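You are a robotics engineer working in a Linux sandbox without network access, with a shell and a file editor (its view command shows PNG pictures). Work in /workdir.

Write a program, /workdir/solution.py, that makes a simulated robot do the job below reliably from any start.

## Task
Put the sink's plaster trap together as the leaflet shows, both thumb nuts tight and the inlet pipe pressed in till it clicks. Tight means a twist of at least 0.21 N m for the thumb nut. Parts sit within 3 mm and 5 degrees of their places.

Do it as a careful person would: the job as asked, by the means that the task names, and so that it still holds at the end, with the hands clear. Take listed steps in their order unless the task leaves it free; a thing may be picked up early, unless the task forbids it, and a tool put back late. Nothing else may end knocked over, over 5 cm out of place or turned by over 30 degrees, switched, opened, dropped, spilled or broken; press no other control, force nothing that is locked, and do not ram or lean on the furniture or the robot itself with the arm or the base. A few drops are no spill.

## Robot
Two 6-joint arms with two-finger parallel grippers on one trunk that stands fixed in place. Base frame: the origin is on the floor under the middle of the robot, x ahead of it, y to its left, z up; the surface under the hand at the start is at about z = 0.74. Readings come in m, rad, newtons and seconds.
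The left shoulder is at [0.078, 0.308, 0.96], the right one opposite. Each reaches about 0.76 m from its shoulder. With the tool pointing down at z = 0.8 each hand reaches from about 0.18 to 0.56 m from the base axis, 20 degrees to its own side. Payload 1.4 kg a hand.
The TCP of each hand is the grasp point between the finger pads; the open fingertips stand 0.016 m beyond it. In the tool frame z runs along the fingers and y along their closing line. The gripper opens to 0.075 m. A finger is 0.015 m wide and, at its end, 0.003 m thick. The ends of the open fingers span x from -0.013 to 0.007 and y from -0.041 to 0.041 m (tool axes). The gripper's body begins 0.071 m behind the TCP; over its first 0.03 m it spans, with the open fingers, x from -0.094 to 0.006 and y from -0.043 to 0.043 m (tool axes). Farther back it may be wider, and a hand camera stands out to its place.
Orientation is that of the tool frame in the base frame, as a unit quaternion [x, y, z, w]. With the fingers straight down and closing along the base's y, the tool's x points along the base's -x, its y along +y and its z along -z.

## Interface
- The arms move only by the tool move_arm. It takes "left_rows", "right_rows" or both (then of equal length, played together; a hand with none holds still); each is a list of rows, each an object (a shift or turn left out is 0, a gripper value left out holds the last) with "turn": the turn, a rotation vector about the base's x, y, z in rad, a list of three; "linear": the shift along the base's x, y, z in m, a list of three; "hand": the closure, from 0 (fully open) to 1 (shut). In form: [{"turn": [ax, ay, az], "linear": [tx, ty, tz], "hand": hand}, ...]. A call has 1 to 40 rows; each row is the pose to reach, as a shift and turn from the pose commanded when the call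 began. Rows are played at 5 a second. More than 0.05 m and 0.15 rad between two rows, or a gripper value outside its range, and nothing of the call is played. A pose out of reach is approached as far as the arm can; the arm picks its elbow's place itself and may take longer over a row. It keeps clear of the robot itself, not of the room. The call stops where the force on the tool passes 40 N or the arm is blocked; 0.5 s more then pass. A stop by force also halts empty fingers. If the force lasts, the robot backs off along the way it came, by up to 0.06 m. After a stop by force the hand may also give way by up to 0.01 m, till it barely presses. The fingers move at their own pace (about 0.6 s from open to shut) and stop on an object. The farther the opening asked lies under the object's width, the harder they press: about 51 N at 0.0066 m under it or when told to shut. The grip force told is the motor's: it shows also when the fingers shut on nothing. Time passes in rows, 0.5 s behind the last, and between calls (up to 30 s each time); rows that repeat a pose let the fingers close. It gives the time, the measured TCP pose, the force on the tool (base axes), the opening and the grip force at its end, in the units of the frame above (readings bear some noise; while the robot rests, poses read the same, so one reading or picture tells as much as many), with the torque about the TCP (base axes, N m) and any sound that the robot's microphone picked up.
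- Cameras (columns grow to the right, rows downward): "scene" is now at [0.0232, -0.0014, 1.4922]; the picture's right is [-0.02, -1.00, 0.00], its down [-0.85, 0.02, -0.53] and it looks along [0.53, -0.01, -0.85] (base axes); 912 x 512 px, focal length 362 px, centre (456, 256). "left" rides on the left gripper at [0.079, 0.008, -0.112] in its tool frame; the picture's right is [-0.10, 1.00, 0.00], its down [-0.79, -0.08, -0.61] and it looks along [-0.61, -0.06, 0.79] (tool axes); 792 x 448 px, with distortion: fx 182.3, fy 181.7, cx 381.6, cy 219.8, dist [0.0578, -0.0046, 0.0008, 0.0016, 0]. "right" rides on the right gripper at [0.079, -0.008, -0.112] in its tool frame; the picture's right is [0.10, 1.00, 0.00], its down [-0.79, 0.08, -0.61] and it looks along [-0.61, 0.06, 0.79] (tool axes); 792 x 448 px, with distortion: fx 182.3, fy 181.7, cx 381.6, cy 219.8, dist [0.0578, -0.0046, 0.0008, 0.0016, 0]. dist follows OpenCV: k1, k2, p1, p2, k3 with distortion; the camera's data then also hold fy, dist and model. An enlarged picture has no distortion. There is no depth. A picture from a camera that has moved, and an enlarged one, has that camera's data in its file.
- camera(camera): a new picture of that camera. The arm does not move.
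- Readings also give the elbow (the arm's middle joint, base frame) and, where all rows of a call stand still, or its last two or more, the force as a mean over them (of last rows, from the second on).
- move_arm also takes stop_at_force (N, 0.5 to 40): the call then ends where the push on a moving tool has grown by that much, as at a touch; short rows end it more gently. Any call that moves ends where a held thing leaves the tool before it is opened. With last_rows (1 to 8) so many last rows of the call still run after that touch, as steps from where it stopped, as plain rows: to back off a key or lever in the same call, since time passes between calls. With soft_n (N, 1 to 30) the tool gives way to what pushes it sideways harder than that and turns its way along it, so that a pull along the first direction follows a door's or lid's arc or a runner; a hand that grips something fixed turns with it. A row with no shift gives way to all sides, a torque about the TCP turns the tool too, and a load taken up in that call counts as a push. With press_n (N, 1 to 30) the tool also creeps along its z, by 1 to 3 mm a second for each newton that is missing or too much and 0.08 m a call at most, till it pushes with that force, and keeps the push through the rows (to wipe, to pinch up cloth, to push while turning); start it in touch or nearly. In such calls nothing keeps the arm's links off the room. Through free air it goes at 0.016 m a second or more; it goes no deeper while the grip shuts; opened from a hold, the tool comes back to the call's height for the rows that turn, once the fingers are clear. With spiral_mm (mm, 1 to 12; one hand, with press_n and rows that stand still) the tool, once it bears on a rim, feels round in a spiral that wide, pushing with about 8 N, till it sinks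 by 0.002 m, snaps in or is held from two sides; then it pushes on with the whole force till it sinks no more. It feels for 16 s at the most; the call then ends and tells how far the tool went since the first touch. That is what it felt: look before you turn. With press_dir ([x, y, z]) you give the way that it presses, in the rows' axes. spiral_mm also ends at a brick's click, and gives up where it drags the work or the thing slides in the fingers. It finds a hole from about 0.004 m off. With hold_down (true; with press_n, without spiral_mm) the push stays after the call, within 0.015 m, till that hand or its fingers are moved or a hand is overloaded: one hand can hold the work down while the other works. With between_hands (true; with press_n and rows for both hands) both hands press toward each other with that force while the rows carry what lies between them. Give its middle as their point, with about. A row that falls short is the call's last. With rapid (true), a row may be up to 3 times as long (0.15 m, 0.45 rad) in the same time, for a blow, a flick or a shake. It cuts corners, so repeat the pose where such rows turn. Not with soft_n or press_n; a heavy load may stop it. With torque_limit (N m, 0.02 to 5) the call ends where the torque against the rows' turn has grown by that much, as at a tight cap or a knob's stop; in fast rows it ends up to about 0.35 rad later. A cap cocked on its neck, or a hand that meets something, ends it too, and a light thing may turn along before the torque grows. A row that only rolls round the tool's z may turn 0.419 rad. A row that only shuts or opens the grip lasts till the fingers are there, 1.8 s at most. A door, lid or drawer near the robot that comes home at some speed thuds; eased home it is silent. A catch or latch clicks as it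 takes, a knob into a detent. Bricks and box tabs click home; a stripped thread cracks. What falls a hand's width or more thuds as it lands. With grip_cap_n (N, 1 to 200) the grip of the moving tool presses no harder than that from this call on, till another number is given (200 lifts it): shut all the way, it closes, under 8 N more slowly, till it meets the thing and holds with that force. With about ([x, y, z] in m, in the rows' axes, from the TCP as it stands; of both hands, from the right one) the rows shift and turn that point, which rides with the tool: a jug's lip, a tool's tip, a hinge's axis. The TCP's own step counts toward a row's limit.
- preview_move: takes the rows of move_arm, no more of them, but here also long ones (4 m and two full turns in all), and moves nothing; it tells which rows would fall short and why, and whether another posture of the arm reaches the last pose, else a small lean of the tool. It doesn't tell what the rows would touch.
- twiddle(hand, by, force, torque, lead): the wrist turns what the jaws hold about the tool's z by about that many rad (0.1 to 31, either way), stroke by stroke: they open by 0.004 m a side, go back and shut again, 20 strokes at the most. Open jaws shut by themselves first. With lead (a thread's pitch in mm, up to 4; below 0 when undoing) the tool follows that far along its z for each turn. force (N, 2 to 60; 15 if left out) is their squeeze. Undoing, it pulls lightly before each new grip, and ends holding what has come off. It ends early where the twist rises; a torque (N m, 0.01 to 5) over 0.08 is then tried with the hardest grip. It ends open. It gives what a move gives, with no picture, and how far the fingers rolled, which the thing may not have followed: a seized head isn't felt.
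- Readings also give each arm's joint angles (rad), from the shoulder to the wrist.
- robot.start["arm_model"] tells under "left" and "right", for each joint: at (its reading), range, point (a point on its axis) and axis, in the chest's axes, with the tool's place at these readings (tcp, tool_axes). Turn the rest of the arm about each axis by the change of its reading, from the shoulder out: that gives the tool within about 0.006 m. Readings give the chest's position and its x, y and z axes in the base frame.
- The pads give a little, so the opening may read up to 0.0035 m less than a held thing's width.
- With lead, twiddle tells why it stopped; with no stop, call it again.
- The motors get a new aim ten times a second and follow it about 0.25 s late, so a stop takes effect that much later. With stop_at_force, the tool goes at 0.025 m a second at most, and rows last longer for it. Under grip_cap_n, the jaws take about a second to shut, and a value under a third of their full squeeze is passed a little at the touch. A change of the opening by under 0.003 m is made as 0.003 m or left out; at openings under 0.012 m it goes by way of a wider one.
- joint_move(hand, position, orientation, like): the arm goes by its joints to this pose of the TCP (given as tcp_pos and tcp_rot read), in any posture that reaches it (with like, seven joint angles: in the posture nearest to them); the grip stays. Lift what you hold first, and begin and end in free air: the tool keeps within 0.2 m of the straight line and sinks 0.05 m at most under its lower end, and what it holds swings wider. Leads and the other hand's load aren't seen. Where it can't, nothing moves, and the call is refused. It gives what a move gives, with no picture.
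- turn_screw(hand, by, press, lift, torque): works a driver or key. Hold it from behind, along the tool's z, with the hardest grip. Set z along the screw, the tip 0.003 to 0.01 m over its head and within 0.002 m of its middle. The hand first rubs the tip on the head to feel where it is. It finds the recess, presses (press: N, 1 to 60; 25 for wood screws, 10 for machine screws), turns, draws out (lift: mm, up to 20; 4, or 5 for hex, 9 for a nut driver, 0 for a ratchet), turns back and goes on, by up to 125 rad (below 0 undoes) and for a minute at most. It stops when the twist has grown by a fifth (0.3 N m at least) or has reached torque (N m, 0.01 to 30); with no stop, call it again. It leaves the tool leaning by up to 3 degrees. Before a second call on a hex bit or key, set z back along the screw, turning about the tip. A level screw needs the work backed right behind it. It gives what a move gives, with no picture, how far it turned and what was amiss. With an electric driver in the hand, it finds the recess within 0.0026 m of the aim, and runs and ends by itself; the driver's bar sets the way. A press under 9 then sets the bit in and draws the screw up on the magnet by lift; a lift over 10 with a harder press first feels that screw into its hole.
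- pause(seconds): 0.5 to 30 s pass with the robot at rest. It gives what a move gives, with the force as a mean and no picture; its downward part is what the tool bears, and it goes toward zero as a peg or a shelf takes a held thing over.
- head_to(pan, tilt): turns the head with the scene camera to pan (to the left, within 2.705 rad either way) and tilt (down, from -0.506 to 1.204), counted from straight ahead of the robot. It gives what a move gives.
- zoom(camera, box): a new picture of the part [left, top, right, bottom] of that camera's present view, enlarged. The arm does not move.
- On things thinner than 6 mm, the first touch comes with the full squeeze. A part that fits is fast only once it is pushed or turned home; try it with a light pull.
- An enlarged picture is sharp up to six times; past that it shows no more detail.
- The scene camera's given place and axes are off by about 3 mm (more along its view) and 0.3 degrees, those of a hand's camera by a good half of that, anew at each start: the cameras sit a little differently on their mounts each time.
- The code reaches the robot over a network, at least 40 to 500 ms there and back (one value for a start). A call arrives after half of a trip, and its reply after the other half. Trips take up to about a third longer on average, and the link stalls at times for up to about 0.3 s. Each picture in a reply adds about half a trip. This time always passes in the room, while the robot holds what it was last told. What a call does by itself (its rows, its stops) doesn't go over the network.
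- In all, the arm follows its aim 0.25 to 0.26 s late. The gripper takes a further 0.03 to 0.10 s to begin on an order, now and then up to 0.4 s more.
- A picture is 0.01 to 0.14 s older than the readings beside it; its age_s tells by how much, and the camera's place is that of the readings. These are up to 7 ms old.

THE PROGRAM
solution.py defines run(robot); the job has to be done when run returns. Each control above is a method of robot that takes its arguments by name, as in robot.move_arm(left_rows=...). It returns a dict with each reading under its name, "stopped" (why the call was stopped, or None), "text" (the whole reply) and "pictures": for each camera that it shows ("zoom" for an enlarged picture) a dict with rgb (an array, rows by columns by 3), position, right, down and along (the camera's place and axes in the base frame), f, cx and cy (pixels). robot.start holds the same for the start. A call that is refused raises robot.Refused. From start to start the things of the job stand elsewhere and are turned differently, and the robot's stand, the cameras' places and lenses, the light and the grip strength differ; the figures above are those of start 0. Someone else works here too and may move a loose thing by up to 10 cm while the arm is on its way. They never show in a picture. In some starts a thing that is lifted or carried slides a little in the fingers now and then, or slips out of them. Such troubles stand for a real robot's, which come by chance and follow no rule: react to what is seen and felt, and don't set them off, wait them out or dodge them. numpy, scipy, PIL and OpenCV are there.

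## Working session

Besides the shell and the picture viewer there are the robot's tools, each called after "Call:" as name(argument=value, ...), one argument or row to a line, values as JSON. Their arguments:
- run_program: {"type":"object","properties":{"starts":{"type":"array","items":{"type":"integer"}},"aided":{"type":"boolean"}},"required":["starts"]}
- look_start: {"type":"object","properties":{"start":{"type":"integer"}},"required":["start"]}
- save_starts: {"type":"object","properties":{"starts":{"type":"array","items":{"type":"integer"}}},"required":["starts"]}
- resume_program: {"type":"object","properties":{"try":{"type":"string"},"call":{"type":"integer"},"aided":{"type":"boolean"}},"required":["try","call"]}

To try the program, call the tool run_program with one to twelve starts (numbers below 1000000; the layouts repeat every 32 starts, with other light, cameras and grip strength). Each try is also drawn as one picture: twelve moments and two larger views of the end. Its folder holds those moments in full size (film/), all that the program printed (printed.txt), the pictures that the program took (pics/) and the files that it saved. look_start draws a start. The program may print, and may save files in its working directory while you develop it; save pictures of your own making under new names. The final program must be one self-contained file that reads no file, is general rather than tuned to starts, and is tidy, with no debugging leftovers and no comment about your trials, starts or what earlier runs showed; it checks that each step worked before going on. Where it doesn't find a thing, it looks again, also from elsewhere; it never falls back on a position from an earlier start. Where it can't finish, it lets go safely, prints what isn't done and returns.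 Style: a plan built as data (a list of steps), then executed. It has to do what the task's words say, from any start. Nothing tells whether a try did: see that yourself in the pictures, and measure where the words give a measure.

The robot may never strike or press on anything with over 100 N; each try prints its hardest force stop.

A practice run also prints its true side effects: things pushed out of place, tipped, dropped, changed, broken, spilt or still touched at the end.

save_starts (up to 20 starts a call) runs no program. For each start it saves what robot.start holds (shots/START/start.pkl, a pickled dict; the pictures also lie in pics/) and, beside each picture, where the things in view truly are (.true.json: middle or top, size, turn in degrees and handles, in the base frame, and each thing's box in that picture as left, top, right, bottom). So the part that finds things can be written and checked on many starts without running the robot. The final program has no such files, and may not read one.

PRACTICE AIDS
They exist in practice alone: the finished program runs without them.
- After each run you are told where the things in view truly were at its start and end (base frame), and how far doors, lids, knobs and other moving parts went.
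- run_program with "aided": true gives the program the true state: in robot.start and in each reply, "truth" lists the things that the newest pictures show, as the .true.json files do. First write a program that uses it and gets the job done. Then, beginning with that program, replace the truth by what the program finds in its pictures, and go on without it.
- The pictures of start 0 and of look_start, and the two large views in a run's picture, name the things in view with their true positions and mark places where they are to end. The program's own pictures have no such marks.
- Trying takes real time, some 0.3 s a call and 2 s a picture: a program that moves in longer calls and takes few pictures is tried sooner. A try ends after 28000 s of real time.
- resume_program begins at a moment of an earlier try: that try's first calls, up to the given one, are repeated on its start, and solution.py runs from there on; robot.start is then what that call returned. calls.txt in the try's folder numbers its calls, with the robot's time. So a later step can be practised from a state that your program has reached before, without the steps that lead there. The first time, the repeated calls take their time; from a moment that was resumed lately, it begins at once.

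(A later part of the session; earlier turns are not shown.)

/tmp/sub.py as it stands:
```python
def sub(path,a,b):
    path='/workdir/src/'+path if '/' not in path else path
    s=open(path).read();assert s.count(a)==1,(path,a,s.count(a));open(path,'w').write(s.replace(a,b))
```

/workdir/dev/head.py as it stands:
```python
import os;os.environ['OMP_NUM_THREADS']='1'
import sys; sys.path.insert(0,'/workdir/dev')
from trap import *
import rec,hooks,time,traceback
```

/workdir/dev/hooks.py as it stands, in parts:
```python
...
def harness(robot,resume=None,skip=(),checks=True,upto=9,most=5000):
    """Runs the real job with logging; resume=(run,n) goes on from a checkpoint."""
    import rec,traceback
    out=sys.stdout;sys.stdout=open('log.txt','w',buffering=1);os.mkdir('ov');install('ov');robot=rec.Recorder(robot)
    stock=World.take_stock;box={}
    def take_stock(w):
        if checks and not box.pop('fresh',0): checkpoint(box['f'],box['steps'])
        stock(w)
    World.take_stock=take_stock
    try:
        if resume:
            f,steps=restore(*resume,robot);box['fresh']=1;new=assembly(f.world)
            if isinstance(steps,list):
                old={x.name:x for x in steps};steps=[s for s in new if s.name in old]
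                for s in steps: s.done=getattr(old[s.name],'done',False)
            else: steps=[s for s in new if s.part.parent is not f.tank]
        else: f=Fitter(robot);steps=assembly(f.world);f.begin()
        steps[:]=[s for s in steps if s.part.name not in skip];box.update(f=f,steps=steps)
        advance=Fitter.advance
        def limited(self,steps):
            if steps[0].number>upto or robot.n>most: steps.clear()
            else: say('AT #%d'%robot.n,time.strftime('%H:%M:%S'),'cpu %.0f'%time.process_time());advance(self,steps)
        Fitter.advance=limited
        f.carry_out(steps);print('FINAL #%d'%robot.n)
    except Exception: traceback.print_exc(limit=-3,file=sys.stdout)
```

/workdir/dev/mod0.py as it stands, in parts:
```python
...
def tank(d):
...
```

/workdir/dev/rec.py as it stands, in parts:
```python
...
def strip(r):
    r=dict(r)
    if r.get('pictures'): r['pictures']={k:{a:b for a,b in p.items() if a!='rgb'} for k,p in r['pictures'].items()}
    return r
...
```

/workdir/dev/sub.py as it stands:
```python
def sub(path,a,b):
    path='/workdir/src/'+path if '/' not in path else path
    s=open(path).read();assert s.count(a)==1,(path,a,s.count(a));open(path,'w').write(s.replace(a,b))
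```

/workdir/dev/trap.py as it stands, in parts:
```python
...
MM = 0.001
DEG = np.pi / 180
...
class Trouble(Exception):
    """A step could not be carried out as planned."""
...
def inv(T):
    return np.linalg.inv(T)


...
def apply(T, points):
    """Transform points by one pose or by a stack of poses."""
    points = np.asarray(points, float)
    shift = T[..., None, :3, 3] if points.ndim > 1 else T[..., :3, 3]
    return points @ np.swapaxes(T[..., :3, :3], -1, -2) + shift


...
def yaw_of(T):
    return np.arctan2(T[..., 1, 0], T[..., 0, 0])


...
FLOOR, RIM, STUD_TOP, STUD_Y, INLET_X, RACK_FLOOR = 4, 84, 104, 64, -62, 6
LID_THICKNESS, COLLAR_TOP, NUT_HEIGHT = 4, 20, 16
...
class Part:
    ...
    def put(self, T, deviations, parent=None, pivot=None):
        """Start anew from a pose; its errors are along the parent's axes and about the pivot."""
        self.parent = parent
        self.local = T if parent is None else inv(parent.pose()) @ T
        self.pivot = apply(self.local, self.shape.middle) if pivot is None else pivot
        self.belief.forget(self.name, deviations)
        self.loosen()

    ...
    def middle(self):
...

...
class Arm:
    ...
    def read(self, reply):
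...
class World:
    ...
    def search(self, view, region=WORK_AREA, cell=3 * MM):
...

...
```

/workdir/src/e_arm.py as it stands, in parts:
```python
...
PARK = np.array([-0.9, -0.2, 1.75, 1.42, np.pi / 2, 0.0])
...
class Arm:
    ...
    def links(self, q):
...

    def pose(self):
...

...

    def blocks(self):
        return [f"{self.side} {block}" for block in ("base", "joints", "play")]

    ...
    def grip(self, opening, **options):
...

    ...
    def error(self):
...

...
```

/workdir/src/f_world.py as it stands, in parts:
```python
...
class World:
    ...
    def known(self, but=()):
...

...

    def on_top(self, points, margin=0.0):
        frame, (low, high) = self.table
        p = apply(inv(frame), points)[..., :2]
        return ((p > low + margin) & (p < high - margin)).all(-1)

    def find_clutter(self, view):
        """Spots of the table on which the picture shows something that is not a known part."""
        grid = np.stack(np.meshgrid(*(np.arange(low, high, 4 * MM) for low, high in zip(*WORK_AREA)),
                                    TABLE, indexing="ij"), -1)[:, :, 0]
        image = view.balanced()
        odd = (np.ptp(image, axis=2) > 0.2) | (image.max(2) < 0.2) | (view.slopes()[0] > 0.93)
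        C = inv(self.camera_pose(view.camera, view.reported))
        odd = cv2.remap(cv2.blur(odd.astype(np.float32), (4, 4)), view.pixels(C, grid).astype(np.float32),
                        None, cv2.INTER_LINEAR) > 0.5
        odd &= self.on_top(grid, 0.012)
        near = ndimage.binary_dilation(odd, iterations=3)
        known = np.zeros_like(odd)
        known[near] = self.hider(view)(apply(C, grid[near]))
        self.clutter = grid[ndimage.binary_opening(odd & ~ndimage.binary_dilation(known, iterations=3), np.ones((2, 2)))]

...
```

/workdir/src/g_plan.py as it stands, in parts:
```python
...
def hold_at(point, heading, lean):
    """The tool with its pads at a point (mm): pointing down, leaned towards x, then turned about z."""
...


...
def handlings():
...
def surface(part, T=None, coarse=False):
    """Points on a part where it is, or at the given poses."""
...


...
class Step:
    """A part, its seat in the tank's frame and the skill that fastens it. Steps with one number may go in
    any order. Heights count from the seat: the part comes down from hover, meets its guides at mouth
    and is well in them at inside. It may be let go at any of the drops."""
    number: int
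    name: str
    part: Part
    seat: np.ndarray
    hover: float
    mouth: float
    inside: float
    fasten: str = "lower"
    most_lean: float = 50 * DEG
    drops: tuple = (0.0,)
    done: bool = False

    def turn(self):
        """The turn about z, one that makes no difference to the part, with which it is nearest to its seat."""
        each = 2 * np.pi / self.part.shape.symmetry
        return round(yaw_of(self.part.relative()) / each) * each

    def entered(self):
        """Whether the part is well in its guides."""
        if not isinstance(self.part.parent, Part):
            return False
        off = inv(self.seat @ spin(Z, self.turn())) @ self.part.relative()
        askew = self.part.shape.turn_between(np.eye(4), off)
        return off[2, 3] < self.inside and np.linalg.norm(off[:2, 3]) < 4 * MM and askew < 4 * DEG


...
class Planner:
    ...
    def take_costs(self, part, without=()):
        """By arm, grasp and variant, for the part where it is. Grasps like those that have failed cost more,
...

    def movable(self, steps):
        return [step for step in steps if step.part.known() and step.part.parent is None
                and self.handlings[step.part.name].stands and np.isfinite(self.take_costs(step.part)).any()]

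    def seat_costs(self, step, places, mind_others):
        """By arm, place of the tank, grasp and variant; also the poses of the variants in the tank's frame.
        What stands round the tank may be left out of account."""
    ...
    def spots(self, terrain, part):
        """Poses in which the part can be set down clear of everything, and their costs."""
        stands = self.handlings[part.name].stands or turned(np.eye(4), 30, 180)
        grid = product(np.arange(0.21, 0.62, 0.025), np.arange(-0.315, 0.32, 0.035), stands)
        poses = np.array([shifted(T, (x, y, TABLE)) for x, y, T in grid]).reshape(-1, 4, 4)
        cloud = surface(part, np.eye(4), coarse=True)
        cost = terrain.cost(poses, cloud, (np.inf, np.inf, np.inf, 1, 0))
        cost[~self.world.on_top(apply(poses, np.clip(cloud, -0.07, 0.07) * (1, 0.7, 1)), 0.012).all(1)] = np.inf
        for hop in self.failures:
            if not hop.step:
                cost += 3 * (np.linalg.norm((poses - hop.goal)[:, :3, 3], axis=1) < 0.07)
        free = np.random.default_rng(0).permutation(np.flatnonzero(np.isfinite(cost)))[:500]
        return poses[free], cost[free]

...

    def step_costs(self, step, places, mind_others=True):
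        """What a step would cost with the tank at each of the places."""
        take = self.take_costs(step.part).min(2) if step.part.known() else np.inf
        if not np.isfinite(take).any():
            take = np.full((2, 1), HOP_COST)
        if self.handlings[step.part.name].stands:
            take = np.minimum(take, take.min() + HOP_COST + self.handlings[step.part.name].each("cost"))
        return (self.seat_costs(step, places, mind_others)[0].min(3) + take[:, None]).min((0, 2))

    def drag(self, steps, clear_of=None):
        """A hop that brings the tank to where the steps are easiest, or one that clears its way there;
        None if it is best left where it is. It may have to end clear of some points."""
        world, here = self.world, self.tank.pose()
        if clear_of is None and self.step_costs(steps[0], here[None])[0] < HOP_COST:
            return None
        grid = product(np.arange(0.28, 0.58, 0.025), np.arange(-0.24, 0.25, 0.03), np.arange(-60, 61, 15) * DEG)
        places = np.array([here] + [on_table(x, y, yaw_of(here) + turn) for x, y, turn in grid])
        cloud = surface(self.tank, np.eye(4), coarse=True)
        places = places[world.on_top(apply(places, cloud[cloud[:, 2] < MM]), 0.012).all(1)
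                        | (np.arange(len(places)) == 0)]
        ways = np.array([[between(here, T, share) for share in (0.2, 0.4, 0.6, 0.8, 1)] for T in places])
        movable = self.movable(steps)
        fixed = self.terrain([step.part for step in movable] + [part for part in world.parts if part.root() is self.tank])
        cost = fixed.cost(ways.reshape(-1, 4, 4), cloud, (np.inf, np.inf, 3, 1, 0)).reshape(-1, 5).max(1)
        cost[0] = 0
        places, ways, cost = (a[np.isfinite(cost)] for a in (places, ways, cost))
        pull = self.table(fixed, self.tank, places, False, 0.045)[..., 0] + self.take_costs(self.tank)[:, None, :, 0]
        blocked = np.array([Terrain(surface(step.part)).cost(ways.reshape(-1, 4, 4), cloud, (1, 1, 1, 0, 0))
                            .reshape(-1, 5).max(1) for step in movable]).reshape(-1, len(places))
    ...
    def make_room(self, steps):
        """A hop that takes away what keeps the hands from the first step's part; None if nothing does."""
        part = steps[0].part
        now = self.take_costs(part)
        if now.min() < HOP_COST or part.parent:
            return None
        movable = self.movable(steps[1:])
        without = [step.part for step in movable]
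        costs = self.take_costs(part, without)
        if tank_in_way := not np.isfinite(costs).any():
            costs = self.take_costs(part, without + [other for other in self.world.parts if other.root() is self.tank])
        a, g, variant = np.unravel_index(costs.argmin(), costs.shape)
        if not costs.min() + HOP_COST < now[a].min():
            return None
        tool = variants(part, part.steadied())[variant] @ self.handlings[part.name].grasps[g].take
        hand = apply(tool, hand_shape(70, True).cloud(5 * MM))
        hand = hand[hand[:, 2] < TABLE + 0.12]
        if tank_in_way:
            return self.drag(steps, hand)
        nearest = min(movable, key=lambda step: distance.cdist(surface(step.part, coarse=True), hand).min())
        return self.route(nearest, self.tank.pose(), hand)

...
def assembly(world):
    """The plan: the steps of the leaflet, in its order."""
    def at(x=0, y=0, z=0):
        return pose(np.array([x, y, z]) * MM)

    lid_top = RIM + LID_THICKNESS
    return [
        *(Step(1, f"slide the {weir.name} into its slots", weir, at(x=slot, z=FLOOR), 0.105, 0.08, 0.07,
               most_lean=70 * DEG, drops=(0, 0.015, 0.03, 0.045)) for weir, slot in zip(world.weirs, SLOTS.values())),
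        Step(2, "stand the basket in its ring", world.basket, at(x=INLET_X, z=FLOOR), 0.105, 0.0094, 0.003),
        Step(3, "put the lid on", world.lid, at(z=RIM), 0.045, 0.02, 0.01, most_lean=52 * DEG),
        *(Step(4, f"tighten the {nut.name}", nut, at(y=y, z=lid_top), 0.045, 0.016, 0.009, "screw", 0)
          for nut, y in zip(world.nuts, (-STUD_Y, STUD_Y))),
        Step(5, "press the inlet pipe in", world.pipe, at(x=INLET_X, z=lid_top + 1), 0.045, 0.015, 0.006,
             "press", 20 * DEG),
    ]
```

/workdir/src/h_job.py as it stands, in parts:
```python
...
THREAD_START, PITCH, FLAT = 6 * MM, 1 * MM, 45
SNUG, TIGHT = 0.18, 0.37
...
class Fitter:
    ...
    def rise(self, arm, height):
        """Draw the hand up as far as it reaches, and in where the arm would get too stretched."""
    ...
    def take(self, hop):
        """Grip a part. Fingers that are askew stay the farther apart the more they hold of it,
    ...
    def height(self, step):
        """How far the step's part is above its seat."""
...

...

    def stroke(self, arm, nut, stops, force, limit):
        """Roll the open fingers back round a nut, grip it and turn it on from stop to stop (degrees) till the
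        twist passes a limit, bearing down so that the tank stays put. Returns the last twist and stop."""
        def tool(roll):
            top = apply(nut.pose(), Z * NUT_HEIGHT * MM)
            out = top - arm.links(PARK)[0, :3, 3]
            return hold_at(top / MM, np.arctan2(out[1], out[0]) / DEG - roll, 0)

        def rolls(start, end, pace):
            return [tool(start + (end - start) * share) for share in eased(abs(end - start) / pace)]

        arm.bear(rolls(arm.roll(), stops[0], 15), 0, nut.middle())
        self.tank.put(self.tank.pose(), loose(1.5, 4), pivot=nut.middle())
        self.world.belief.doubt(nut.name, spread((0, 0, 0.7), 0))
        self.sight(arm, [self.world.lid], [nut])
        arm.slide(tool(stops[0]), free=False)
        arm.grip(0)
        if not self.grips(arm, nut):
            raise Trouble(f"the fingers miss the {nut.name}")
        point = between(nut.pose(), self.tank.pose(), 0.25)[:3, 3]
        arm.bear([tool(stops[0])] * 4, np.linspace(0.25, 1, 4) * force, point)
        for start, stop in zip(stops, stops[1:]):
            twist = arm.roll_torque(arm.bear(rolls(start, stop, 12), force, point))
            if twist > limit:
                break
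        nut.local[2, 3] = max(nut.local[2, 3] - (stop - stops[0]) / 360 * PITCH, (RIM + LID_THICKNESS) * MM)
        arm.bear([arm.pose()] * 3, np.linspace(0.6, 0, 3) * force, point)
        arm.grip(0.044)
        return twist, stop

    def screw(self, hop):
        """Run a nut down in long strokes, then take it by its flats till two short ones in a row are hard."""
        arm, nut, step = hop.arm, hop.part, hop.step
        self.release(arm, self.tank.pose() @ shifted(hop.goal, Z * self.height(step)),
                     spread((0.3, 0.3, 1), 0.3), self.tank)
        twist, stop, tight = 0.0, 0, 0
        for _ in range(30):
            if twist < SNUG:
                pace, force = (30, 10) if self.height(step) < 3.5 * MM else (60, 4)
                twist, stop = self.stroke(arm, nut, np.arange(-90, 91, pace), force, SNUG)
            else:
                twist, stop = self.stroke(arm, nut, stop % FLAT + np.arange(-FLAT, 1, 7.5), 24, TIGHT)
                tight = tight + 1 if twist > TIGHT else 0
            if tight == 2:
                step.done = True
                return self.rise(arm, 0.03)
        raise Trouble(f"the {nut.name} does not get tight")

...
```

```bash
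cd /workdir/runs/046_start321; awk '/SCREW/{f++} f==1' log.txt | sed -n '1,400p' | grep -n "" | sed -n '95,190p' | cut -c1-150
```

```text
95:      bear #253 r at [ 454.9 -108.6  851.6] err [-1.8  0.8 -3.5] F [6.9 3.7 0. ] w 44.0
96:      . #254 right lid: sup 0.49 shown 0.39 d [ 0.4 -0.1  0.4] r 0.3
97:      . #254 right lid: sup 0.49 shown 0.39 d [ 0.5 -0.2  0.3] r 0.3
98:      . #254 right second nut: sup 0.71 shown 1.00 d [ 0.6 -0.2  0.1] r 0.2
99:      slide #255 r at [ 455.3 -108.4  850.8] err [-2.4  0.6 -3.9] F [-0.5 -1.  -0.2] w 44.0
100:      grip #256 r at [ 455.5 -108.3  850.9] err [-2.2  0.8 -3.8] F [-1.4 -1.6  0. ] w 25.0
101:      bear #257 r at [ 454.9 -107.9  849.5] err [-2.9  1.2 -5.2] F [-2.4 -1.3  7. ] w 25.0
102:      bear #258 r at [ 455.6 -110.   849.8] err [-0.8 -0.4 -5.2] F [-2.8 -1.3  8. ] w 25.0
103:      > -58:0.07
104:      bear #259 r at [ 456.1 -110.3  850.2] err [ 0.4 -1.2 -4.6] F [1.2 1.4 9.4] w 25.0
105:      > -30:0.06
106:      bear #260 r at [ 456.1 -110.4  849.7] err [ 1.  -2.2 -5. ] F [-4.4 -0.1  7. ] w 25.0
107:      > -3:0.09
108:      bear #261 r at [ 455.9 -110.4  850. ] err [ 1.1 -3.2 -4.7] F [4.  1.9 9.7] w 25.0
109:      > 25:0.08
110:      bear #262 r at [ 456.1 -110.9  849.6] err [ 1.  -4.6 -5.1] F [2.8 0.8 9.3] w 25.0
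111:      > 52:0.10
112:      bear #263 r at [ 455.8 -110.9  849. ] err [-0.1 -5.4 -5.7] F [-1.   0.1  6.4] w 25.0
113:      > 81:0.13
114:      bear #264 r at [ 456.  -110.8  849.8] err [0.2 0.1 0.8] F [2.2 2.2 3. ] w 25.0
115:      grip #265 r at [ 456.5 -111.6  849.7] err [ 0.7 -0.7  0.7] F [1.1 1.  2. ] w 44.0
116:    STROKE
117:      bear #266 r at [ 456.4 -108.4  849.6] err [-1.3  0.7 -4.6] F [2.7 2.2 0.3] w 44.0
118:      . #267 right lid: sup 0.51 shown 0.37 d [-1.5 -1.   0.4] r 0.5
119:      . #267 right second nut: sup 0.70 shown 1.00 d [ 0.5 -0.   0.6] r 0.2
120:      slide #268 r at [ 455.6 -109.3  850.5] err [-1.5  0.4 -3.9] F [ 5.9  3.9 -0.9] w 44.0
121:      grip #269 r at [ 455.9 -109.3  850.3] err [-1.2  0.4 -4.2] F [3.1 1.6 0. ] w 25.1
122:      bear #270 r at [ 455.4 -108.7  848.9] err [-1.8  0.9 -5.5] F [5.7 2.5 9.7] w 25.1
123:      bear #271 r at [ 455.5 -111.1  848.9] err [-0.2 -0.9 -5.8] F [-6.7 -3.2  6.1] w 25.1
124:      > -58:0.07
125:      bear #272 r at [ 455.2 -111.1  849.1] err [ 0.1 -1.5 -5.4] F [-3.2 -1.8  7.5] w 25.0
126:      > -31:0.14
127:      bear #273 r at [ 455.2 -110.9  848.7] err [ 0.8 -2.2 -5.8] F [-4.3 -0.9  7.6] w 25.0
128:      > -3:0.10
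129:      bear #274 r at [ 455.2 -111.3  849.1] err [ 0.9 -3.6 -5.4] F [-1.1 -0.6  8.6] w 25.0
130:      > 24:0.07
131:      bear #275 r at [ 454.9 -111.   848.5] err [ 0.3 -4.2 -6. ] F [-1.   0.1  8.1] w 25.0
132:      > 52:0.08
133:      bear #276 r at [ 455.1 -110.8  848.3] err [-0.2 -4.8 -6.2] F [4.  2.  8.8] w 25.0
134:      > 81:0.10
135:      bear #277 r at [ 454.8 -110.4  849.3] err [-0.3  0.4  1. ] F [-0.6  1.1  1.5] w 25.0
136:      grip #278 r at [ 454.8 -110.5  849.2] err [-0.3  0.3  0.9] F [-1.   1.   0.6] w 44.0
137:    STROKE
138:      bear #279 r at [ 455.7 -109.3  850.5] err [-1.5  0.3 -3.4] F [ 1.9  1.4 -0.1] w 44.0
139:      . #280 right lid: sup 0.50 shown 0.36 d [-1.2 -0.8  0.5] r 0.6
140:      . #280 right second nut: sup 0.71 shown 1.00 d [0.5 0.  0.4] r 0.2
141:      slide #281 r at [ 454.2 -110.   850.4] err [-2.6  0.1 -3.8] F [ 4.   2.5 -0.6] w 44.0
142:      grip #282 r at [ 455.  -110.2  850.2] err [-1.8 -0.1 -4. ] F [ 2.9  1.5 -0.2] w 25.0
143:      bear #283 r at [ 453.8 -109.5  848.7] err [-3.   0.6 -5.4] F [2.8 1.6 8.8] w 25.0
144:      bear #284 r at [ 454.1 -111.9  848.5] err [-1.4 -1.3 -5.7] F [-5.9 -2.5  8.6] w 25.0
145:      > -59:0.11
146:      bear #285 r at [ 453.7 -112.1  848.8] err [-1.  -2.  -5.4] F [-6.4 -3.7  8.1] w 25.0
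147:      > -30:0.05
148:      bear #286 r at [ 453.5 -112.1  849. ] err [-0.6 -2.9 -5.1] F [-2.6 -0.9  9.7] w 25.0
149:      > -3:0.09
150:      bear #287 r at [ 453.3 -111.8  849.3] err [-0.6 -3.6 -4.8] F [4.3 1.4 8.7] w 25.0
151:      > 24:0.09
152:      bear #288 r at [ 453.5 -111.2  848.7] err [-0.7 -4.  -5.4] F [1.5 0.2 8.7] w 25.0
153:      > 52:0.11
154:      bear #289 r at [ 453.5 -111.   848.2] err [-1.5 -4.5 -5.9] F [4.4 0.9 8.7] w 25.0
155:      > 81:0.10
156:      bear #290 r at [ 453.6 -110.8  849.1] err [0.1 0.1 0.9] F [3.2 2.5 4.6] w 25.0
157:      grip #291 r at [ 453.9 -112.   848.2] err [ 0.4 -1.1 -0. ] F [0.3 0.2 1.4] w 44.0
158:    STROKE
159:      bear #292 r at [ 454.7 -109.9  849. ] err [-2.1  0.1 -4.6] F [ 4.6  1.7 -0.4] w 44.0
160:      . #293 right lid: sup 0.49 shown 0.35 d [-2.3 -1.   0.3] r 0.7
161:      . #293 right lid: sup 0.49 shown 0.35 d [-2.3 -1.   0.3] r 0.7
162:      . #293 right second nut: sup 0.72 shown 1.00 d [0.6 0.2 0.5] r 0.2
163:      slide #294 r at [ 453.6 -110.4  849.7] err [-1.8  0.2 -4.1] F [ 4.   1.8 -0.3] w 44.0
164:      grip #295 r at [ 454.1 -110.1  849.2] err [-1.3  0.5 -4.6] F [ 3.2  1.5 -0.2] w 25.0
165:      bear #296 r at [ 453.3 -109.9  847.5] err [-2.3  0.6 -6.3] F [-2.6 -3.6  6.4] w 25.0
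166:      bear #297 r at [ 453.4 -112.7  847.6] err [-0.6 -1.5 -6.3] F [-0.8 -0.6  7. ] w 25.0
167:      > -59:0.09
168:      bear #298 r at [ 452.8 -112.5  847.2] err [-0.6 -1.9 -6.6] F [-6.3 -3.5  6.3] w 25.0
169:      > -30:0.09
170:      bear #299 r at [ 452.5 -112.3  847.5] err [-0.3 -2.6 -6.3] F [-3.  -2.5  8. ] w 25.0
171:      > -3:0.09
172:      bear #300 r at [ 452.3 -112.   847.6] err [-0.3 -3.3 -6.2] F [3.  2.1 8. ] w 25.0
173:      > 24:0.11
174:      bear #301 r at [ 452.5 -111.4  847.2] err [-0.4 -3.7 -6.6] F [2.  1.3 8.4] w 25.0
175:      > 52:0.10
176:      bear #302 r at [ 452.7 -111.   846.8] err [-1. -4. -7.] F [3.9 1.6 7.6] w 25.0
177:      > 81:0.13
178:      bear #303 r at [ 452.2 -110.4  847.7] err [-0.5  0.6  0.9] F [0.2 1.5 2.8] w 25.0
179:      grip #304 r at [ 452.3 -110.5  847.6] err [-0.4  0.5  0.8] F [0.5 0.2 0.6] w 44.0
180:    STROKE
181:      bear #305 r at [ 454.6 -109.7  848.6] err [-1.   0.8 -4.7] F [2.7 1.2 0.3] w 44.0
182:      . #306 right lid: sup 0.51 shown 0.35 d [-2.  -1.2  0.1] r 0.5
183:      . #306 right second nut: sup 0.71 shown 1.00 d [0.6 0.2 0.4] r 0.2
184:      slide #307 r at [ 453.  -110.1  849.2] err [-1.4  1.  -4.2] F [4.3 1.1 0.4] w 44.0
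185:      grip #308 r at [ 453.2 -109.9  849.1] err [-1.2  1.2 -4.3] F [ 3.5  1.1 -0.8] w 25.0
186:      bear #309 r at [ 452.6 -109.7  847.8] err [-1.9  1.4 -5.6] F [5.7 1.9 8.7] w 25.0
187:      bear #310 r at [ 452.8 -112.4  847.5] err [-0.3 -0.7 -5.9] F [-3.4 -2.3  6.7] w 25.0
188:      > -59:0.11
189:      bear #311 r at [ 452.3 -112.2  847.9] err [-0.  -1.1 -5.5] F [-5.2 -3.2  6.3] w 25.0
190:      > -31:0.08
```

```bash
cd /workdir/dev; python3 - <<'EOF'
import glob,re,numpy as np
for d in sorted(glob.glob('/workdir/runs/046*')):
    log=open(d+'/log.txt').read().split('\n');prev='';out=[];cur=[]
    for l in log:
        s=l.strip()
        if s=='STROKE':
            if cur: out.append(cur)
            cur=[]
        if s.startswith('>'):
            m=re.search(r'err \[(.*?)\]',prev);e=np.array(m.group(1).split(),float);cur.append((np.hypot(*e[:2]),float(s.split(':')[1])))
        prev=s
    out.append(cur)
    print(d[-3:],' '.join('%.0f%s'%(max(x[0] for x in c),'*' if c[-1][1]>.18 else '') for c in out if c))
EOF
grep -n -A75 "SCREW" /workdir/runs/046_start327/log.txt >/dev/null; awk '/SCREW/{f++} f==1' /workdir/runs/046_start327/log.txt | grep -v "\. #" | sed -n '150,235p' | cut -c1-110 | grep -v grip
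```

```text
320 4 4 3 5 4 3 3 3 2 3 4 3* 4* 4* 2 2 1 1 2 2 2 2 2 3 2 2* 1* 0*
321 4 4 3 3 4 4 5 5 5 4 4 2* 4* 2* 2 2 2 2 1 2 2 2 3 3 3 1* 1* 1*
323 1 3 5 4 4 4 2 4 4 4 4 4* 5* 3* 3 2 2 2 2 2 1 3 2 3 2 0* 3* 2*
324 1 1 3 1 2 1 1 2 1 1 1 3* 0* 1* 4 2 3 2 2 2 2 2 2 2 2 2* 3* 1*
325 2 2 3 2 2 2 2 2 3 2 2 1* 2* 2* 2 3 3 2 3 3 3 3 2 2 3 2* 5* 3*
327 2 2 2 1 2 2 3 2 2 2 1 4* 33* 7 31*
328 2 2 2 3 2 3 3 3 2 2 2 1* 1* 1* 1 1 1 1 0 2 2 2 2 2 3 1* 3* 1*
329 1 1 1 1 2 3 4 3 3 4 2 4* 2* 2* 2 1 1 2 1 2 2 4 2 2 2 2* 1* 1*
330 3 3 2 2 2 2 4 4 5 2 3 1* 2* 2*
331 4 3 3 4 3 4 4 4 5 4 5 2* 1* 3* 1 2 2 1 2 1 2 2 2 2 2 2* 3* 3*
332 1 2 1 1 1 1 1 1 1 2 2 1* 1* 1* 3 2 2 1 1 2 2 2 3 2 2 0* 2* 2*
333 3 3 4 5 3 5 5 3 2 3 3 2* 1* 4* 2 4 3 3 3 2 3 4 4 5 4 2* 3* 2*
      bear #339 l at [330.5 124.5 851.9] err [-0.7 -0.9 -2.2] F [ 3.3 -4.2  8.1] w 26.6
      > 30:0.05
      bear #340 l at [331.1 124.6 851.5] err [-1.2 -0.9 -2.7] F [ 1.7 -1.8  8.8] w 26.6
      > 57:0.05
      bear #341 l at [331.5 124.1 851.5] err [-1.7 -1.  -2.6] F [ 3.1 -3.1  8.5] w 26.6
      > 86:0.02
      bear #342 l at [332.3 124.8 852. ] err [0.8 0.7 0.5] F [ 0.4 -0.4  5.2] w 26.6
    STROKE
      bear #344 l at [330.7 123.5 851.7] err [-0.1  1.6 -1.9] F [-1.9  0.9 -0.4] w 43.7
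      slide #346 l at [331.9 123.3 852.4] err [ 1.3  0.9 -1. ] F [ 0.9 -2.3  1. ] w 43.7
      bear #348 l at [330.2 124.7 851. ] err [-0.3  2.3 -2.3] F [-1.  -1.7  6.4] w 26.8
      bear #349 l at [328.8 124.3 850.8] err [-0.7  0.8 -2.5] F [-1.9  0.3  9. ] w 26.8
      > -51:0.05
      bear #350 l at [328.8 124.8 851.1] err [-0.8  0.4 -2.3] F [-1.7  0.9  9.1] w 26.8
      > -24:0.07
      bear #351 l at [329.5 125.6 851.2] err [-0.6  0.3 -2.1] F [-3.   0.8  9.1] w 26.8
      > 3:0.04
      bear #352 l at [330.3 125.7 851.6] err [-0.6 -0.2 -1.8] F [ 2.5 -2.5  9.5] w 26.8
      > 30:0.02
      bear #353 l at [330.9 125.5 851.5] err [-1.1 -0.5 -1.9] F [ 2.5 -2.7 10.3] w 26.8
      > 57:0.03
      bear #354 l at [331.7 124.9 851.2] err [-1.3 -0.7 -2.1] F [ 1.9 -2.2  7.9] w 26.8
      > 86:0.06
      bear #355 l at [332.6 125.6 852. ] err [0.9 0.7 0.8] F [-1.   2.5 -0.5] w 26.8
    STROKE
      bear #357 l at [330.9 124.2 852.2] err [ 0.4  1.8 -0.7] F [ 3.  -1.9 -0.1] w 43.7
      slide #359 l at [331.  125.5 851.7] err [ 0.6  2.6 -1.2] F [ 1.5 -2.   0.1] w 43.7
      bear #361 l at [330.7 126.4 850.3] err [ 0.3  3.6 -2.6] F [ 2.9 -3.4  9.8] w 26.6
      bear #362 l at [328.9 125.3 850.3] err [-0.6  1.5 -2.6] F [-1.9  0.9  8.8] w 26.6
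      > -52:0.17
      bear #363 l at [327.4 127.6 850.4] err [-2.1  2.9 -2.4] F [-0.9  2.1  9.9] w 26.6
      > -25:0.26
      bear #364 l at [327.9 129.  851.4] err [0.5 1.4 1. ] F [ 1.3 -0.1  6.3] w 26.6
    STROKE
      bear #366 l at [329.6 127.5 851.2] err [-0.   2.8 -1.5] F [ 2.  -0.8 -0.3] w 43.7
      slide #368 l at [325.6 130.5 852.2] err [ 0.4  2.  -1.1] F [ 2.6 -2.1  0.4] w 43.7
      bear #370 l at [324.6 131.3 849.4] err [-0.6  2.8 -3.9] F [ 2.1 -2.  22.2] w 26.8
      bear #371 l at [323.2 130.3 849. ] err [-2.1  1.5 -4.4] F [ 0.5 -1.6 24.2] w 26.8
      > -18:0.19
      bear #372 l at [319.7 131.9 848.4] err [-5.7  2.9 -4.9] F [-0.5  1.5 23.1] w 26.8
      > -12:0.29
      bear #373 l at [312.7 135.  846.8] err [-12.8   5.7  -6.5] F [-1.  -1.7 21.8] w 26.6
      > -5:0.28
      bear #374 l at [299.3 141.3 841.8] err [-26.3  11.8 -11.5] F [-2.3 -0.6 14.7] w 26.6
      > 1:0.26
      bear #375 l at [297.4 146.5 839. ] err [-28.4  16.8 -14.4] F [-1.4 -1.3 14.5] w 26.5
      > 7:0.47
      bear #376 l at [296.  148.1 840.7] err [-1.4  1.6  1.7] F [ 1.1 -1.5  4.4] w 26.5
    STROKE
      bear #378 l at [326.3 130.6 851.2] err [ 1.1  2.4 -2.1] F [ 3.7 -2.2 -0.2] w 44.5
      slide #380 l at [320.8 138.4 851.7] err [ 0.8  2.  -1.3] F [ 2.9 -2.3 -1.1] w 44.5
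      bear #382 l at [319.9 139.2 848.9] err [-0.1  2.9 -4.1] F [ 1.3 -2.1 21.2] w 25.6
      bear #383 l at [318.2 137.9 848.5] err [-1.8  1.3 -4.5] F [-0.9  0.7 23.3] w 25.0
      > -25:0.32
      bear #384 l at [320.2 138.4 848.3] err [ 0.1  1.6 -4.7] F [ 0.1  1.6 20.7] w 25.0
      > -18:0.30
      bear #385 l at [322.5 138.7 848.2] err [ 2.4  1.6 -4.8] F [ 0.6  2.  20.9] w 25.0
      > -11:0.24
      bear #386 l at [325.2 138.1 848.2] err [ 4.9  0.8 -4.8] F [ 2.1  2.2 19.9] w 25.0
      > -4:0.17
      bear #387 l at [327.2 137.  848. ] err [ 6.7 -0.5 -5. ] F [ 2.8  1.1 18.8] w 25.0
      > 3:0.11
      bear #388 l at [327.8 137.1 847.5] err [ 7.2 -0.7 -5.4] F [ 2.5  1.2 16. ] w 25.0
      > 10:0.10
      bear #389 l at [330.6 139.5 849.9] err [2.8 2.4 2.3] F [-1.1 -0.4 -0.5] w 25.0
    STROKE
      bear #391 l at [322.8 134.  852.8] err [ 2.  -0.8 -0. ] F [ 3.  -2.   0.1] w 43.9
      TROUBLE stroke the lid is not where it was
Trying again: the lid is not where it was.
WITHDRAW
  go #395 l at [ 195.9  466.6 1037.5] err [-1.4  0.7 -0.1] F [ 0.8 -0.3 -2.1] w 56.0
  anchor #395 l at [ 195.9  466.6 1037.5] err [-1.4  0.7 -0.1] behind [-0.3 -0.4 -0.7  0.5 -0.1 -0.6] lead [-0
CHECKPOINT 395
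STOCK
known second nut(691.0 -195.0 740.0 y0.0 t0.0) pipe(346.7 -185.9 755.9 y-0.2 t83.0) rack(547.4 201.2 740.0 y89
HUNT
```

```bash
cd /workdir/dev; python3 - <<'EOF'
import glob,re,numpy as np
res=[]
for d in sorted(glob.glob('/workdir/runs/04[0-6]*')+glob.glob('/workdir/runs/03[3-9]*')):
    try: log=open(d+'/log.txt').read().split('\n')
    except: continue
    nuts=[];cur=None
    for l in log:
        s=l.strip()
        if s=='SCREW': nuts.append([])
        if s=='STROKE': cur=[];nuts[-1].append(cur)
        if s.startswith('>'): a,b=s[1:].split(':');cur.append((float(a),float(b)))
    for n in nuts:
        tot=0;ok=False
        for c in n:
            if not c: continue
            fine=c[0][0]<-42
            if fine or tot: tot+=30*len(c)
            if c[-1][1]>.18: ok=True;break
        if ok: res.append((d.split('/')[-1].replace('_start','_'),tot/360))
print(' '.join('%s:%.1f'%r for r in res))
EOF
```

```text
033_0:3.8 033_0:3.8 033_4:3.8 033_4:3.8 033_7:0.0 033_7:3.8 034_34:2.1 034_34:3.6 034_35:1.6 034_35:3.7 034_36:4.1 034_36:3.0 034_37:3.1 034_37:2.1 034_38:2.6 034_38:2.2 034_40:2.6 034_40:3.1 034_42:2.5 034_42:3.1 034_44:2.6 034_44:3.3 034_47:2.5 034_47:3.1 035_33:3.3 035_33:2.6 035_35:1.1 035_35:4.2 035_39:3.1 035_39:0.2 035_39:3.6 035_41:3.6 035_41:3.6 035_43:2.7 035_43:2.1 035_45:3.0 035_45:3.1 035_46:3.1 035_46:2.1 035_64:1.7 035_64:3.1 035_66:2.6 035_66:3.2 035_68:3.4 035_68:3.2 035_70:1.6 035_70:0.6 043_16:3.1 043_16:4.6 043_17:3.0 043_17:2.6 043_18:3.1 043_18:2.8 043_19:1.1 043_19:1.1 043_20:3.2 043_21:2.3 043_21:2.2 043_22:2.0 043_22:4.8 043_23:2.2 043_23:2.6 043_24:1.1 043_24:3.2 043_25:2.6 043_25:3.1 043_26:3.1 043_26:2.6 046_320:2.2 046_320:1.9 046_321:2.6 046_321:2.6 046_323:1.1 046_323:2.1 046_324:3.6 046_324:2.9 046_325:2.6 046_325:2.6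 046_327:2.7 046_327:0.4 046_328:3.1 046_328:3.1 046_329:2.1 046_329:2.1 046_330:2.6 046_331:2.6 046_331:2.6 046_332:2.6 046_332:2.6 046_333:3.1 046_333:2.3
```

```bash
cd /workdir/dev; cp -r ../src src_bak_0850; grep -n "JOINT_M.. *=" ../src/*.py; grep -n "on_top\|fasten" ../src/*.py | cut -c1-140
python3 - <<'EOF'
from sub import sub
sub('f_world.py','''    def on_top(self, points, margin=0.0):
        frame, (low, high) = self.table
        p = apply(inv(frame), points)[..., :2]
        return ((p > low + margin) & (p < high - margin)).all(-1)
''','''    def from_edge(self, points):
        """How far points lie within the edges of the table top."""
        frame, (low, high) = self.table
        p = apply(inv(frame), points)[..., :2]
        return np.minimum(p - low, high - p).min(-1)
''')
sub('f_world.py','odd &= self.on_top(grid, 0.012)','odd &= self.from_edge(grid) > 0.012')
sub('g_plan.py','cost[~self.world.on_top(apply(poses, np.clip(cloud, -0.07, 0.07) * (1, 0.7, 1)), 0.012).all(1)] = np.inf',
 'cost[self.world.from_edge(apply(poses, np.clip(cloud, -0.07, 0.07) * (1, 0.7, 1))).min(1) < 0.012] = np.inf')
sub('g_plan.py','''        cloud = surface(self.tank, np.eye(4), coarse=True)
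        places = places[world.on_top(apply(places, cloud[cloud[:, 2] < MM]), 0.012).all(1)
                        | (np.arange(len(places)) == 0)]
''','''        cloud = surface(self.tank, np.eye(4), coarse=True)
        places = places[(self.footing(places) > 0.012) | (np.arange(len(places)) == 0)]
''')
sub('g_plan.py','''    def step_costs(self, step, places, mind_others=True):
        """What a step would cost with the tank at each of the places."""
''','''    def footing(self, places):
        """How far the tank would stand from the table's edge at each of the places."""
        cloud = surface(self.tank, np.eye(4), coarse=True)
        return self.world.from_edge(apply(places, cloud[cloud[:, 2] < MM])).min(1)

    def step_costs(self, step, places, mind_others=True):
        """What a step would cost with the tank at each of the places. A nut may turn the tank along."""
''')
sub('g_plan.py','''        return (self.seat_costs(step, places, mind_others)[0].min(3) + take[:, None]).min((0, 2))
''','''        brink = (step.fasten == "screw") * 6 * np.maximum(1 - self.footing(places) / 0.04, 0) ** 2
        return (self.seat_costs(step, places, mind_others)[0].min(3) + take[:, None]).min((0, 2)) + brink
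''')
sub('g_plan.py','''    and is well in them at inside. It may be let go at any of the drops."""''',
 '''    and is well in them at inside. It may be let go at any of the drops. A nut may be wanted slack."""''')
sub('g_plan.py','''    drops: tuple = (0.0,)
''','''    drops: tuple = (0.0,)
    slack: bool = False
''')
sub('g_plan.py','''    """The plan: the steps of the leaflet, in its order."""
    def at(x=0, y=0, z=0):
        return pose(np.array([x, y, z]) * MM)

    lid_top = RIM + LID_THICKNESS
''','''    """The plan: the steps of the leaflet, in its order. One tight nut alone would lever the lid up,
    so both are run down before either is tightened."""
    def at(x=0, y=0, z=0):
        return pose(np.array([x, y, z]) * MM)

    def nut_step(number, name, side, slack=False):
        nut, y = world.nuts[side], (-STUD_Y, STUD_Y)[side]
        return Step(number, name, nut, at(y=y, z=lid_top), 0.045, 0.016, 0.009, "screw", 0, slack=slack)

    lid_top = RIM + LID_THICKNESS
''')
sub('g_plan.py','''        *(Step(4, f"tighten the {nut.name}", nut, at(y=y, z=lid_top), 0.045, 0.016, 0.009, "screw", 0)
          for nut, y in zip(world.nuts, (-STUD_Y, STUD_Y))),
        Step(5, "press''','''        nut_step(4, "run the first nut down", 0, slack=True),
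        nut_step(5, "run the second nut down and tighten it", 1),
        nut_step(6, "tighten the first nut", 0),
        Step(7, "press''')
sub('g_plan.py','''    def movable(self, steps):
        return [step for step in steps if step.part.known() and step.part.parent is None
                and self.handlings[step.part.name].stands and np.isfinite(self.take_costs(step.part)).any()]
''','''    def movable(self, steps):
        """Of each part that can be moved to elsewhere on the table, the first step."""
        return [step for k, step in enumerate(steps) if step.part.known() and step.part.parent is None
                and self.handlings[step.part.name].stands and step.part not in [other.part for other in steps[:k]]
                and np.isfinite(self.take_costs(step.part)).any()]
''')
sub('g_plan.py','''        movable = self.movable(steps[1:])
''','''        movable = self.movable([step for step in steps if step.part is not part])
''')
sub('h_job.py','''    def stroke(self, arm, nut, stops, force, limit):
        """Roll the open fingers back round a nut, grip it and turn it on from stop to stop (degrees) till the
        twist passes a limit, bearing down so that the tank stays put. Returns the last twist and stop."""
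        def tool(roll):
            top = apply(nut.pose(), Z * NUT_HEIGHT * MM)
            out = top - arm.links(PARK)[0, :3, 3]
            return hold_at(top / MM, np.arctan2(out[1], out[0]) / DEG - roll, 0)
''','''    def stroke(self, arm, nut, stops, force, limit):
        """Roll the open fingers back round a nut, grip it and turn it on from stop to stop (degrees) till the
        twist passes a limit, bearing down so that the tank stays put. Returns the last twist and stop."""
        def tool(roll):
            top = apply(nut.pose(), Z * NUT_HEIGHT * MM)
            return hold_at(top / MM, arm.bearing(top) - roll, 0)
''')
sub('h_job.py','''            if twist > limit:
                break
        nut.local''','''            pulled_aside = np.linalg.norm(arm.error()[:2]) > 9 * MM
            if twist > limit or pulled_aside:
                break
        nut.local''')
sub('h_job.py','''        arm.grip(0.044)
        return twist, stop
''','''        arm.grip(0.044)
        if pulled_aside:
            raise Trouble("the tank gives way")
        return twist, stop
''')
sub('h_job.py','''        """Run a nut down in long strokes, then take it by its flats till two short ones in a row are hard."""
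''','''        """Run a nut down in long strokes. Then ease it, or take it by its flats till two short strokes in a row
        are hard. For those the fingers close across the tank, which keeps it from tipping."""
''')
sub('h_job.py','''            if twist < SNUG:
                pace, force = (30, 10) if self.height(step) < 3.5 * MM else (60, 4)
                twist, stop = self.stroke(arm, nut, np.arange(-90, 91, pace), force, SNUG)
            else:
                twist, stop = self.stroke(arm, nut, stop % FLAT + np.arange(-FLAT, 1, 7.5), 24, TIGHT)
                tight = tight + 1 if twist > TIGHT else 0
            if tight == 2:
                step.done = True
                return self.rise(arm, 0.03)
''','''            across = arm.bearing(nut.middle()) - yaw_of(self.tank.pose()) / DEG
            flats = stop % FLAT + np.arange(-90, 1, FLAT)
            flat = flats[np.abs(np.sin((flats + 15 - across) * DEG)).argmin()]
            if twist < SNUG:
                twist, stop = self.stroke(arm, nut, np.arange(-90, 91, 20), 15, SNUG)
            elif step.slack:
                self.stroke(arm, nut, flat + np.array([FLAT, 15, -15]), 24, np.inf)
                step.done = True
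            else:
                twist, stop = self.stroke(arm, nut, flat + np.linspace(0, FLAT, 7), 24, TIGHT)
                tight = tight + 1 if twist > TIGHT else 0
                step.done = tight == 2
            if step.done:
                return self.rise(arm, 0.03)
''')
sub('e_arm.py','''    def blocks(self):
''','''    def bearing(self, point):
        """The way from the shoulder to a point, in degrees to the left."""
        x, y, _ = point - self.links(PARK)[0, :3, 3]
        return np.arctan2(y, x) / DEG

    def blocks(self):
''')
EOF
python3 build.py; grep -n "on_top" *.py | grep -v "^final\|^trap" | head; ls ../runs/046_start330/ck_* ../runs/046_start320/ck_* ../runs/046_start327/ck_*| xargs -n1 basename | tr '\n' ' '; grep -n "^Done\|CHECKPOINT" ../runs/046_start330/log.txt | tr '\n' ' '
```

```text
../src/a_geometry.py:111:JOINT_MIN = np.array([-2.583, -1.536, 0.035, -1.536, 0.035, -2.059])
../src/a_geometry.py:112:JOINT_MAX = np.array([3.019, 2.059, 3.054, 1.536, 3.107, 2.059])
../src/f_world.py:304:    def on_top(self, points, margin=0.0):
../src/f_world.py:318:        odd &= self.on_top(grid, 0.012)
../src/g_plan.py:158:    """A part, its seat in the tank's frame and the skill that fastens it. Steps with one number may go in
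../src/g_plan.py:168:    fasten: str = "lower"
../src/g_plan.py:266:        rolls = (-90, 0, 90) if step.fasten == "screw" else (0,)
../src/g_plan.py:284:        cost[~self.world.on_top(apply(poses, np.clip(cloud, -0.07, 0.07) * (1, 0.7, 1)), 0.012).all(1)] = np.inf
../src/g_plan.py:348:        places = places[world.on_top(apply(places, cloud[cloud[:, 2] < MM]), 0.012).all(1)
../src/h_job.py:238:        turn = -90 * (step.fasten == "screw")
../src/h_job.py:256:            if self.height(step) < step.inside and not (astray and step.fasten == "lower"):
../src/h_job.py:354:        getattr(self, step.fasten)(hop)
../src/h_job.py:376:        step.done = step.fasten == "lower" and step.entered() and self.height(step) < 3.5 * MM
2281 lines
tplan.py:17:            if w.on_top(T[:3,3],.025) and Terrain(*map(surface,w.known())).cost(T[None],surface(p,np.eye(4),True),(1,1,1,1,0))[0]==0: break
ck_101.pkl ck_123.pkl ck_134.pkl ck_155.pkl ck_182.pkl ck_20.pkl ck_354.pkl ck_46.pkl ck_523.pkl ck_539.pkl ck_555.pkl ck_577.pkl ck_60.pkl ck_80.pkl ck_119.pkl ck_140.pkl ck_161.pkl ck_182.pkl ck_196.pkl ck_212.pkl ck_22.pkl ck_395.pkl ck_440.pkl ck_47.pkl ck_473.pkl ck_514.pkl ck_586.pkl ck_621.pkl ck_63.pkl ck_655.pkl ck_77.pkl ck_99.pkl ck_100.pkl ck_120.pkl ck_142.pkl ck_163.pkl ck_21.pkl ck_336.pkl ck_362.pkl ck_391.pkl ck_425.pkl ck_448.pkl ck_46.pkl ck_474.pkl ck_498.pkl ck_520.pkl ck_59.pkl ck_79.pkl 20:CHECKPOINT 21 74:CHECKPOINT 46 104:CHECKPOINT 59 147:CHECKPOINT 79 193:Done: slide the green weir into its slots. 225:CHECKPOINT 100 269:Done: slide the blue weir into its slots. 301:CHECKPOINT 120 344:Done: slide the yellow weir into its slots. 378:CHECKPOINT 142 397:Done: stand the basket in its ring. 428:CHECKPOINT 163 449:Done: put the lid on. 717:CHECKPOINT 336 725:Done: tighten the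 second nut. 770:CHECKPOINT 362 882:CHECKPOINT 391 987:CHECKPOINT 425 1067:CHECKPOINT 448 1151:CHECKPOINT 474 1237:CHECKPOINT 498 1313:CHECKPOINT 520 
```

```bash
cd /workdir/dev; sed -i 's/w.on_top(T\[:3,3\],.025)/w.from_edge(T[:3,3])>.025/' tplan.py
python3 - <<'EOF'
s=open('hooks.py').read()
s=s.replace("""steps=[s for s in new if s.name in old]
                for s in steps: s.done=getattr(old[s.name],'done',False)""","""steps=[s for s in new if s.name in old or (s.fasten=='screw' and 'tighten the second nut' in old)]
                for s in steps: s.done=getattr(old.get(s.name),'done',False)""")
open('hooks.py','w').write(s)
EOF
(cat head.py; echo "def run(robot): hooks.harness(robot, most=900, resume=('046_start330',163))") > ../solution.py
```

```text
(no output)
```

Call:
resume_program(
  try="046_start330",
  call=163,
  aided=true,
)

```text
start 330: the program ran to its end; ended at 1330 s after 552 calls; force stops 0; side effects: none; picture: runs/049_start330/film.png
truly, at the start (base frame, m): trap tank middle [0.574, -0.05, 0.792], turned -91.0 degrees; tall blue weir middle [0.5, 0.2, 0.784], turned -90.0 degrees; middle yellow weir middle [0.5, 0.16, 0.779], turned -90.0 degrees; low green weir middle [0.5, 0.24, 0.774], turned -90.0 degrees; strainer basket middle [0.586, -0.232, 0.778], turned 60.0 degrees; trap lid middle [0.367, -0.018, 0.753], turned -90.0 degrees; thumb nut middle [0.303, -0.191, 0.748], turned 66.0 degrees; thumb nut middle [0.432, -0.152, 0.748], turned 80.0 degrees; inlet pipe middle [0.359, -0.214, 0.759], turned 91.0 degrees; yellow pot middle [0.4, 0.402, 0.754], turned -78.0 degrees; brown mailer right inner wall middle [0.411, 0.484, 0.741], turned to 0.0 degrees (shut 90.0, open 0.0); brown mailer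 right front ear middle [0.338, 0.549, 0.741], turned to -0.0 degrees (shut 90.0, open 0.0); brown mailer right wall top middle [0.411, 0.512, 0.741], turned to 0.0 degrees (shut 90.0, open 0.0); brown mailer right outer wall middle [0.411, 0.541, 0.741], turned to -0.0 degrees (shut 90.0, open 0.0); plaster tablet middle [0.485, 0.398, 0.75], turned -4.0 degrees; brown mailer right back ear middle [0.484, 0.549, 0.741], turned to 0.0 degrees (shut 90.0, open 0.0)
truly, at the end (base frame, m): trap tank middle [0.35, -0.013, 0.792], turned -102.0 degrees; tall blue weir middle [0.358, 0.027, 0.782], turned -102.0 degrees; middle yellow weir middle [0.35, -0.012, 0.777], turned -102.0 degrees; low green weir middle [0.342, -0.052, 0.772], turned -102.0 degrees; strainer basket middle [0.365, 0.061, 0.782], turned 106.0 degrees; trap lid middle [0.351, 0.0, 0.837], turned -102.0 degrees; thumb nut middle [0.29, 0.014, 0.837], turned -165.0 degrees; thumb nut middle [0.415, -0.013, 0.837], turned 12.0 degrees; inlet pipe middle [0.364, 0.061, 0.858], turned 18.0 degrees; brown mailer right front ear middle [0.338, 0.549, 0.741], turned to -0.0 degrees (shut 90.0, open 0.0); yellow pot middle [0.4, 0.402, 0.754], turned -78.0 degrees; brown mailer right inner wall middle [0.411, 0.484, 0.741], turned to 0.0 degrees (shut 90.0, open 0.0); brown mailer right wall top middle [0.411, 0.512, 0.741], turned to 0.0 degrees (shut 90.0, open 0.0); brown mailer right outer wall middle [0.411, 0.541, 0.741], turned to -0.0 degrees (shut 90.0, open 0.0); brown mailer front wall middle [0.337, 0.67, 0.741], turned to 0.0 degrees (shut 90.0, open 0.0); plaster tablet middle [0.485, 0.398, 0.75], turned -4.0 degrees
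truly, parts that move: brown mailer right inner wall turns from 90 (shut) to 0 (open) degrees: 0 at the start, 0 to 0 on the way, 0 at the end; brown mailer right front ear turns from 90 (shut) to 0 (open) degrees: -0 at the start, -0 to -0 on the way, -0 at the end; brown mailer right wall top turns from 90 (shut) to 0 (open) degrees: 0 at the start, 0 to 0 on the way, 0 at the end; brown mailer right outer wall turns from 90 (shut) to 0 (open) degrees: -0 at the start, -0 to -0 on the way, -0 at the end; brown mailer right back ear turns from 90 (shut) to 0 (open) degrees: 0 at the start, 0 to 0 on the way, 0 at the end; brown mailer front wall turns from 90 (shut) to 0 (open) degrees: 0 at the start, 0 to 0 on the way, 0 at the end; brown mailer right lid wing turns from 90 (shut) to 0 (open) degrees: 0 at the start, 0 to 0 on the way, 0 at the end
```

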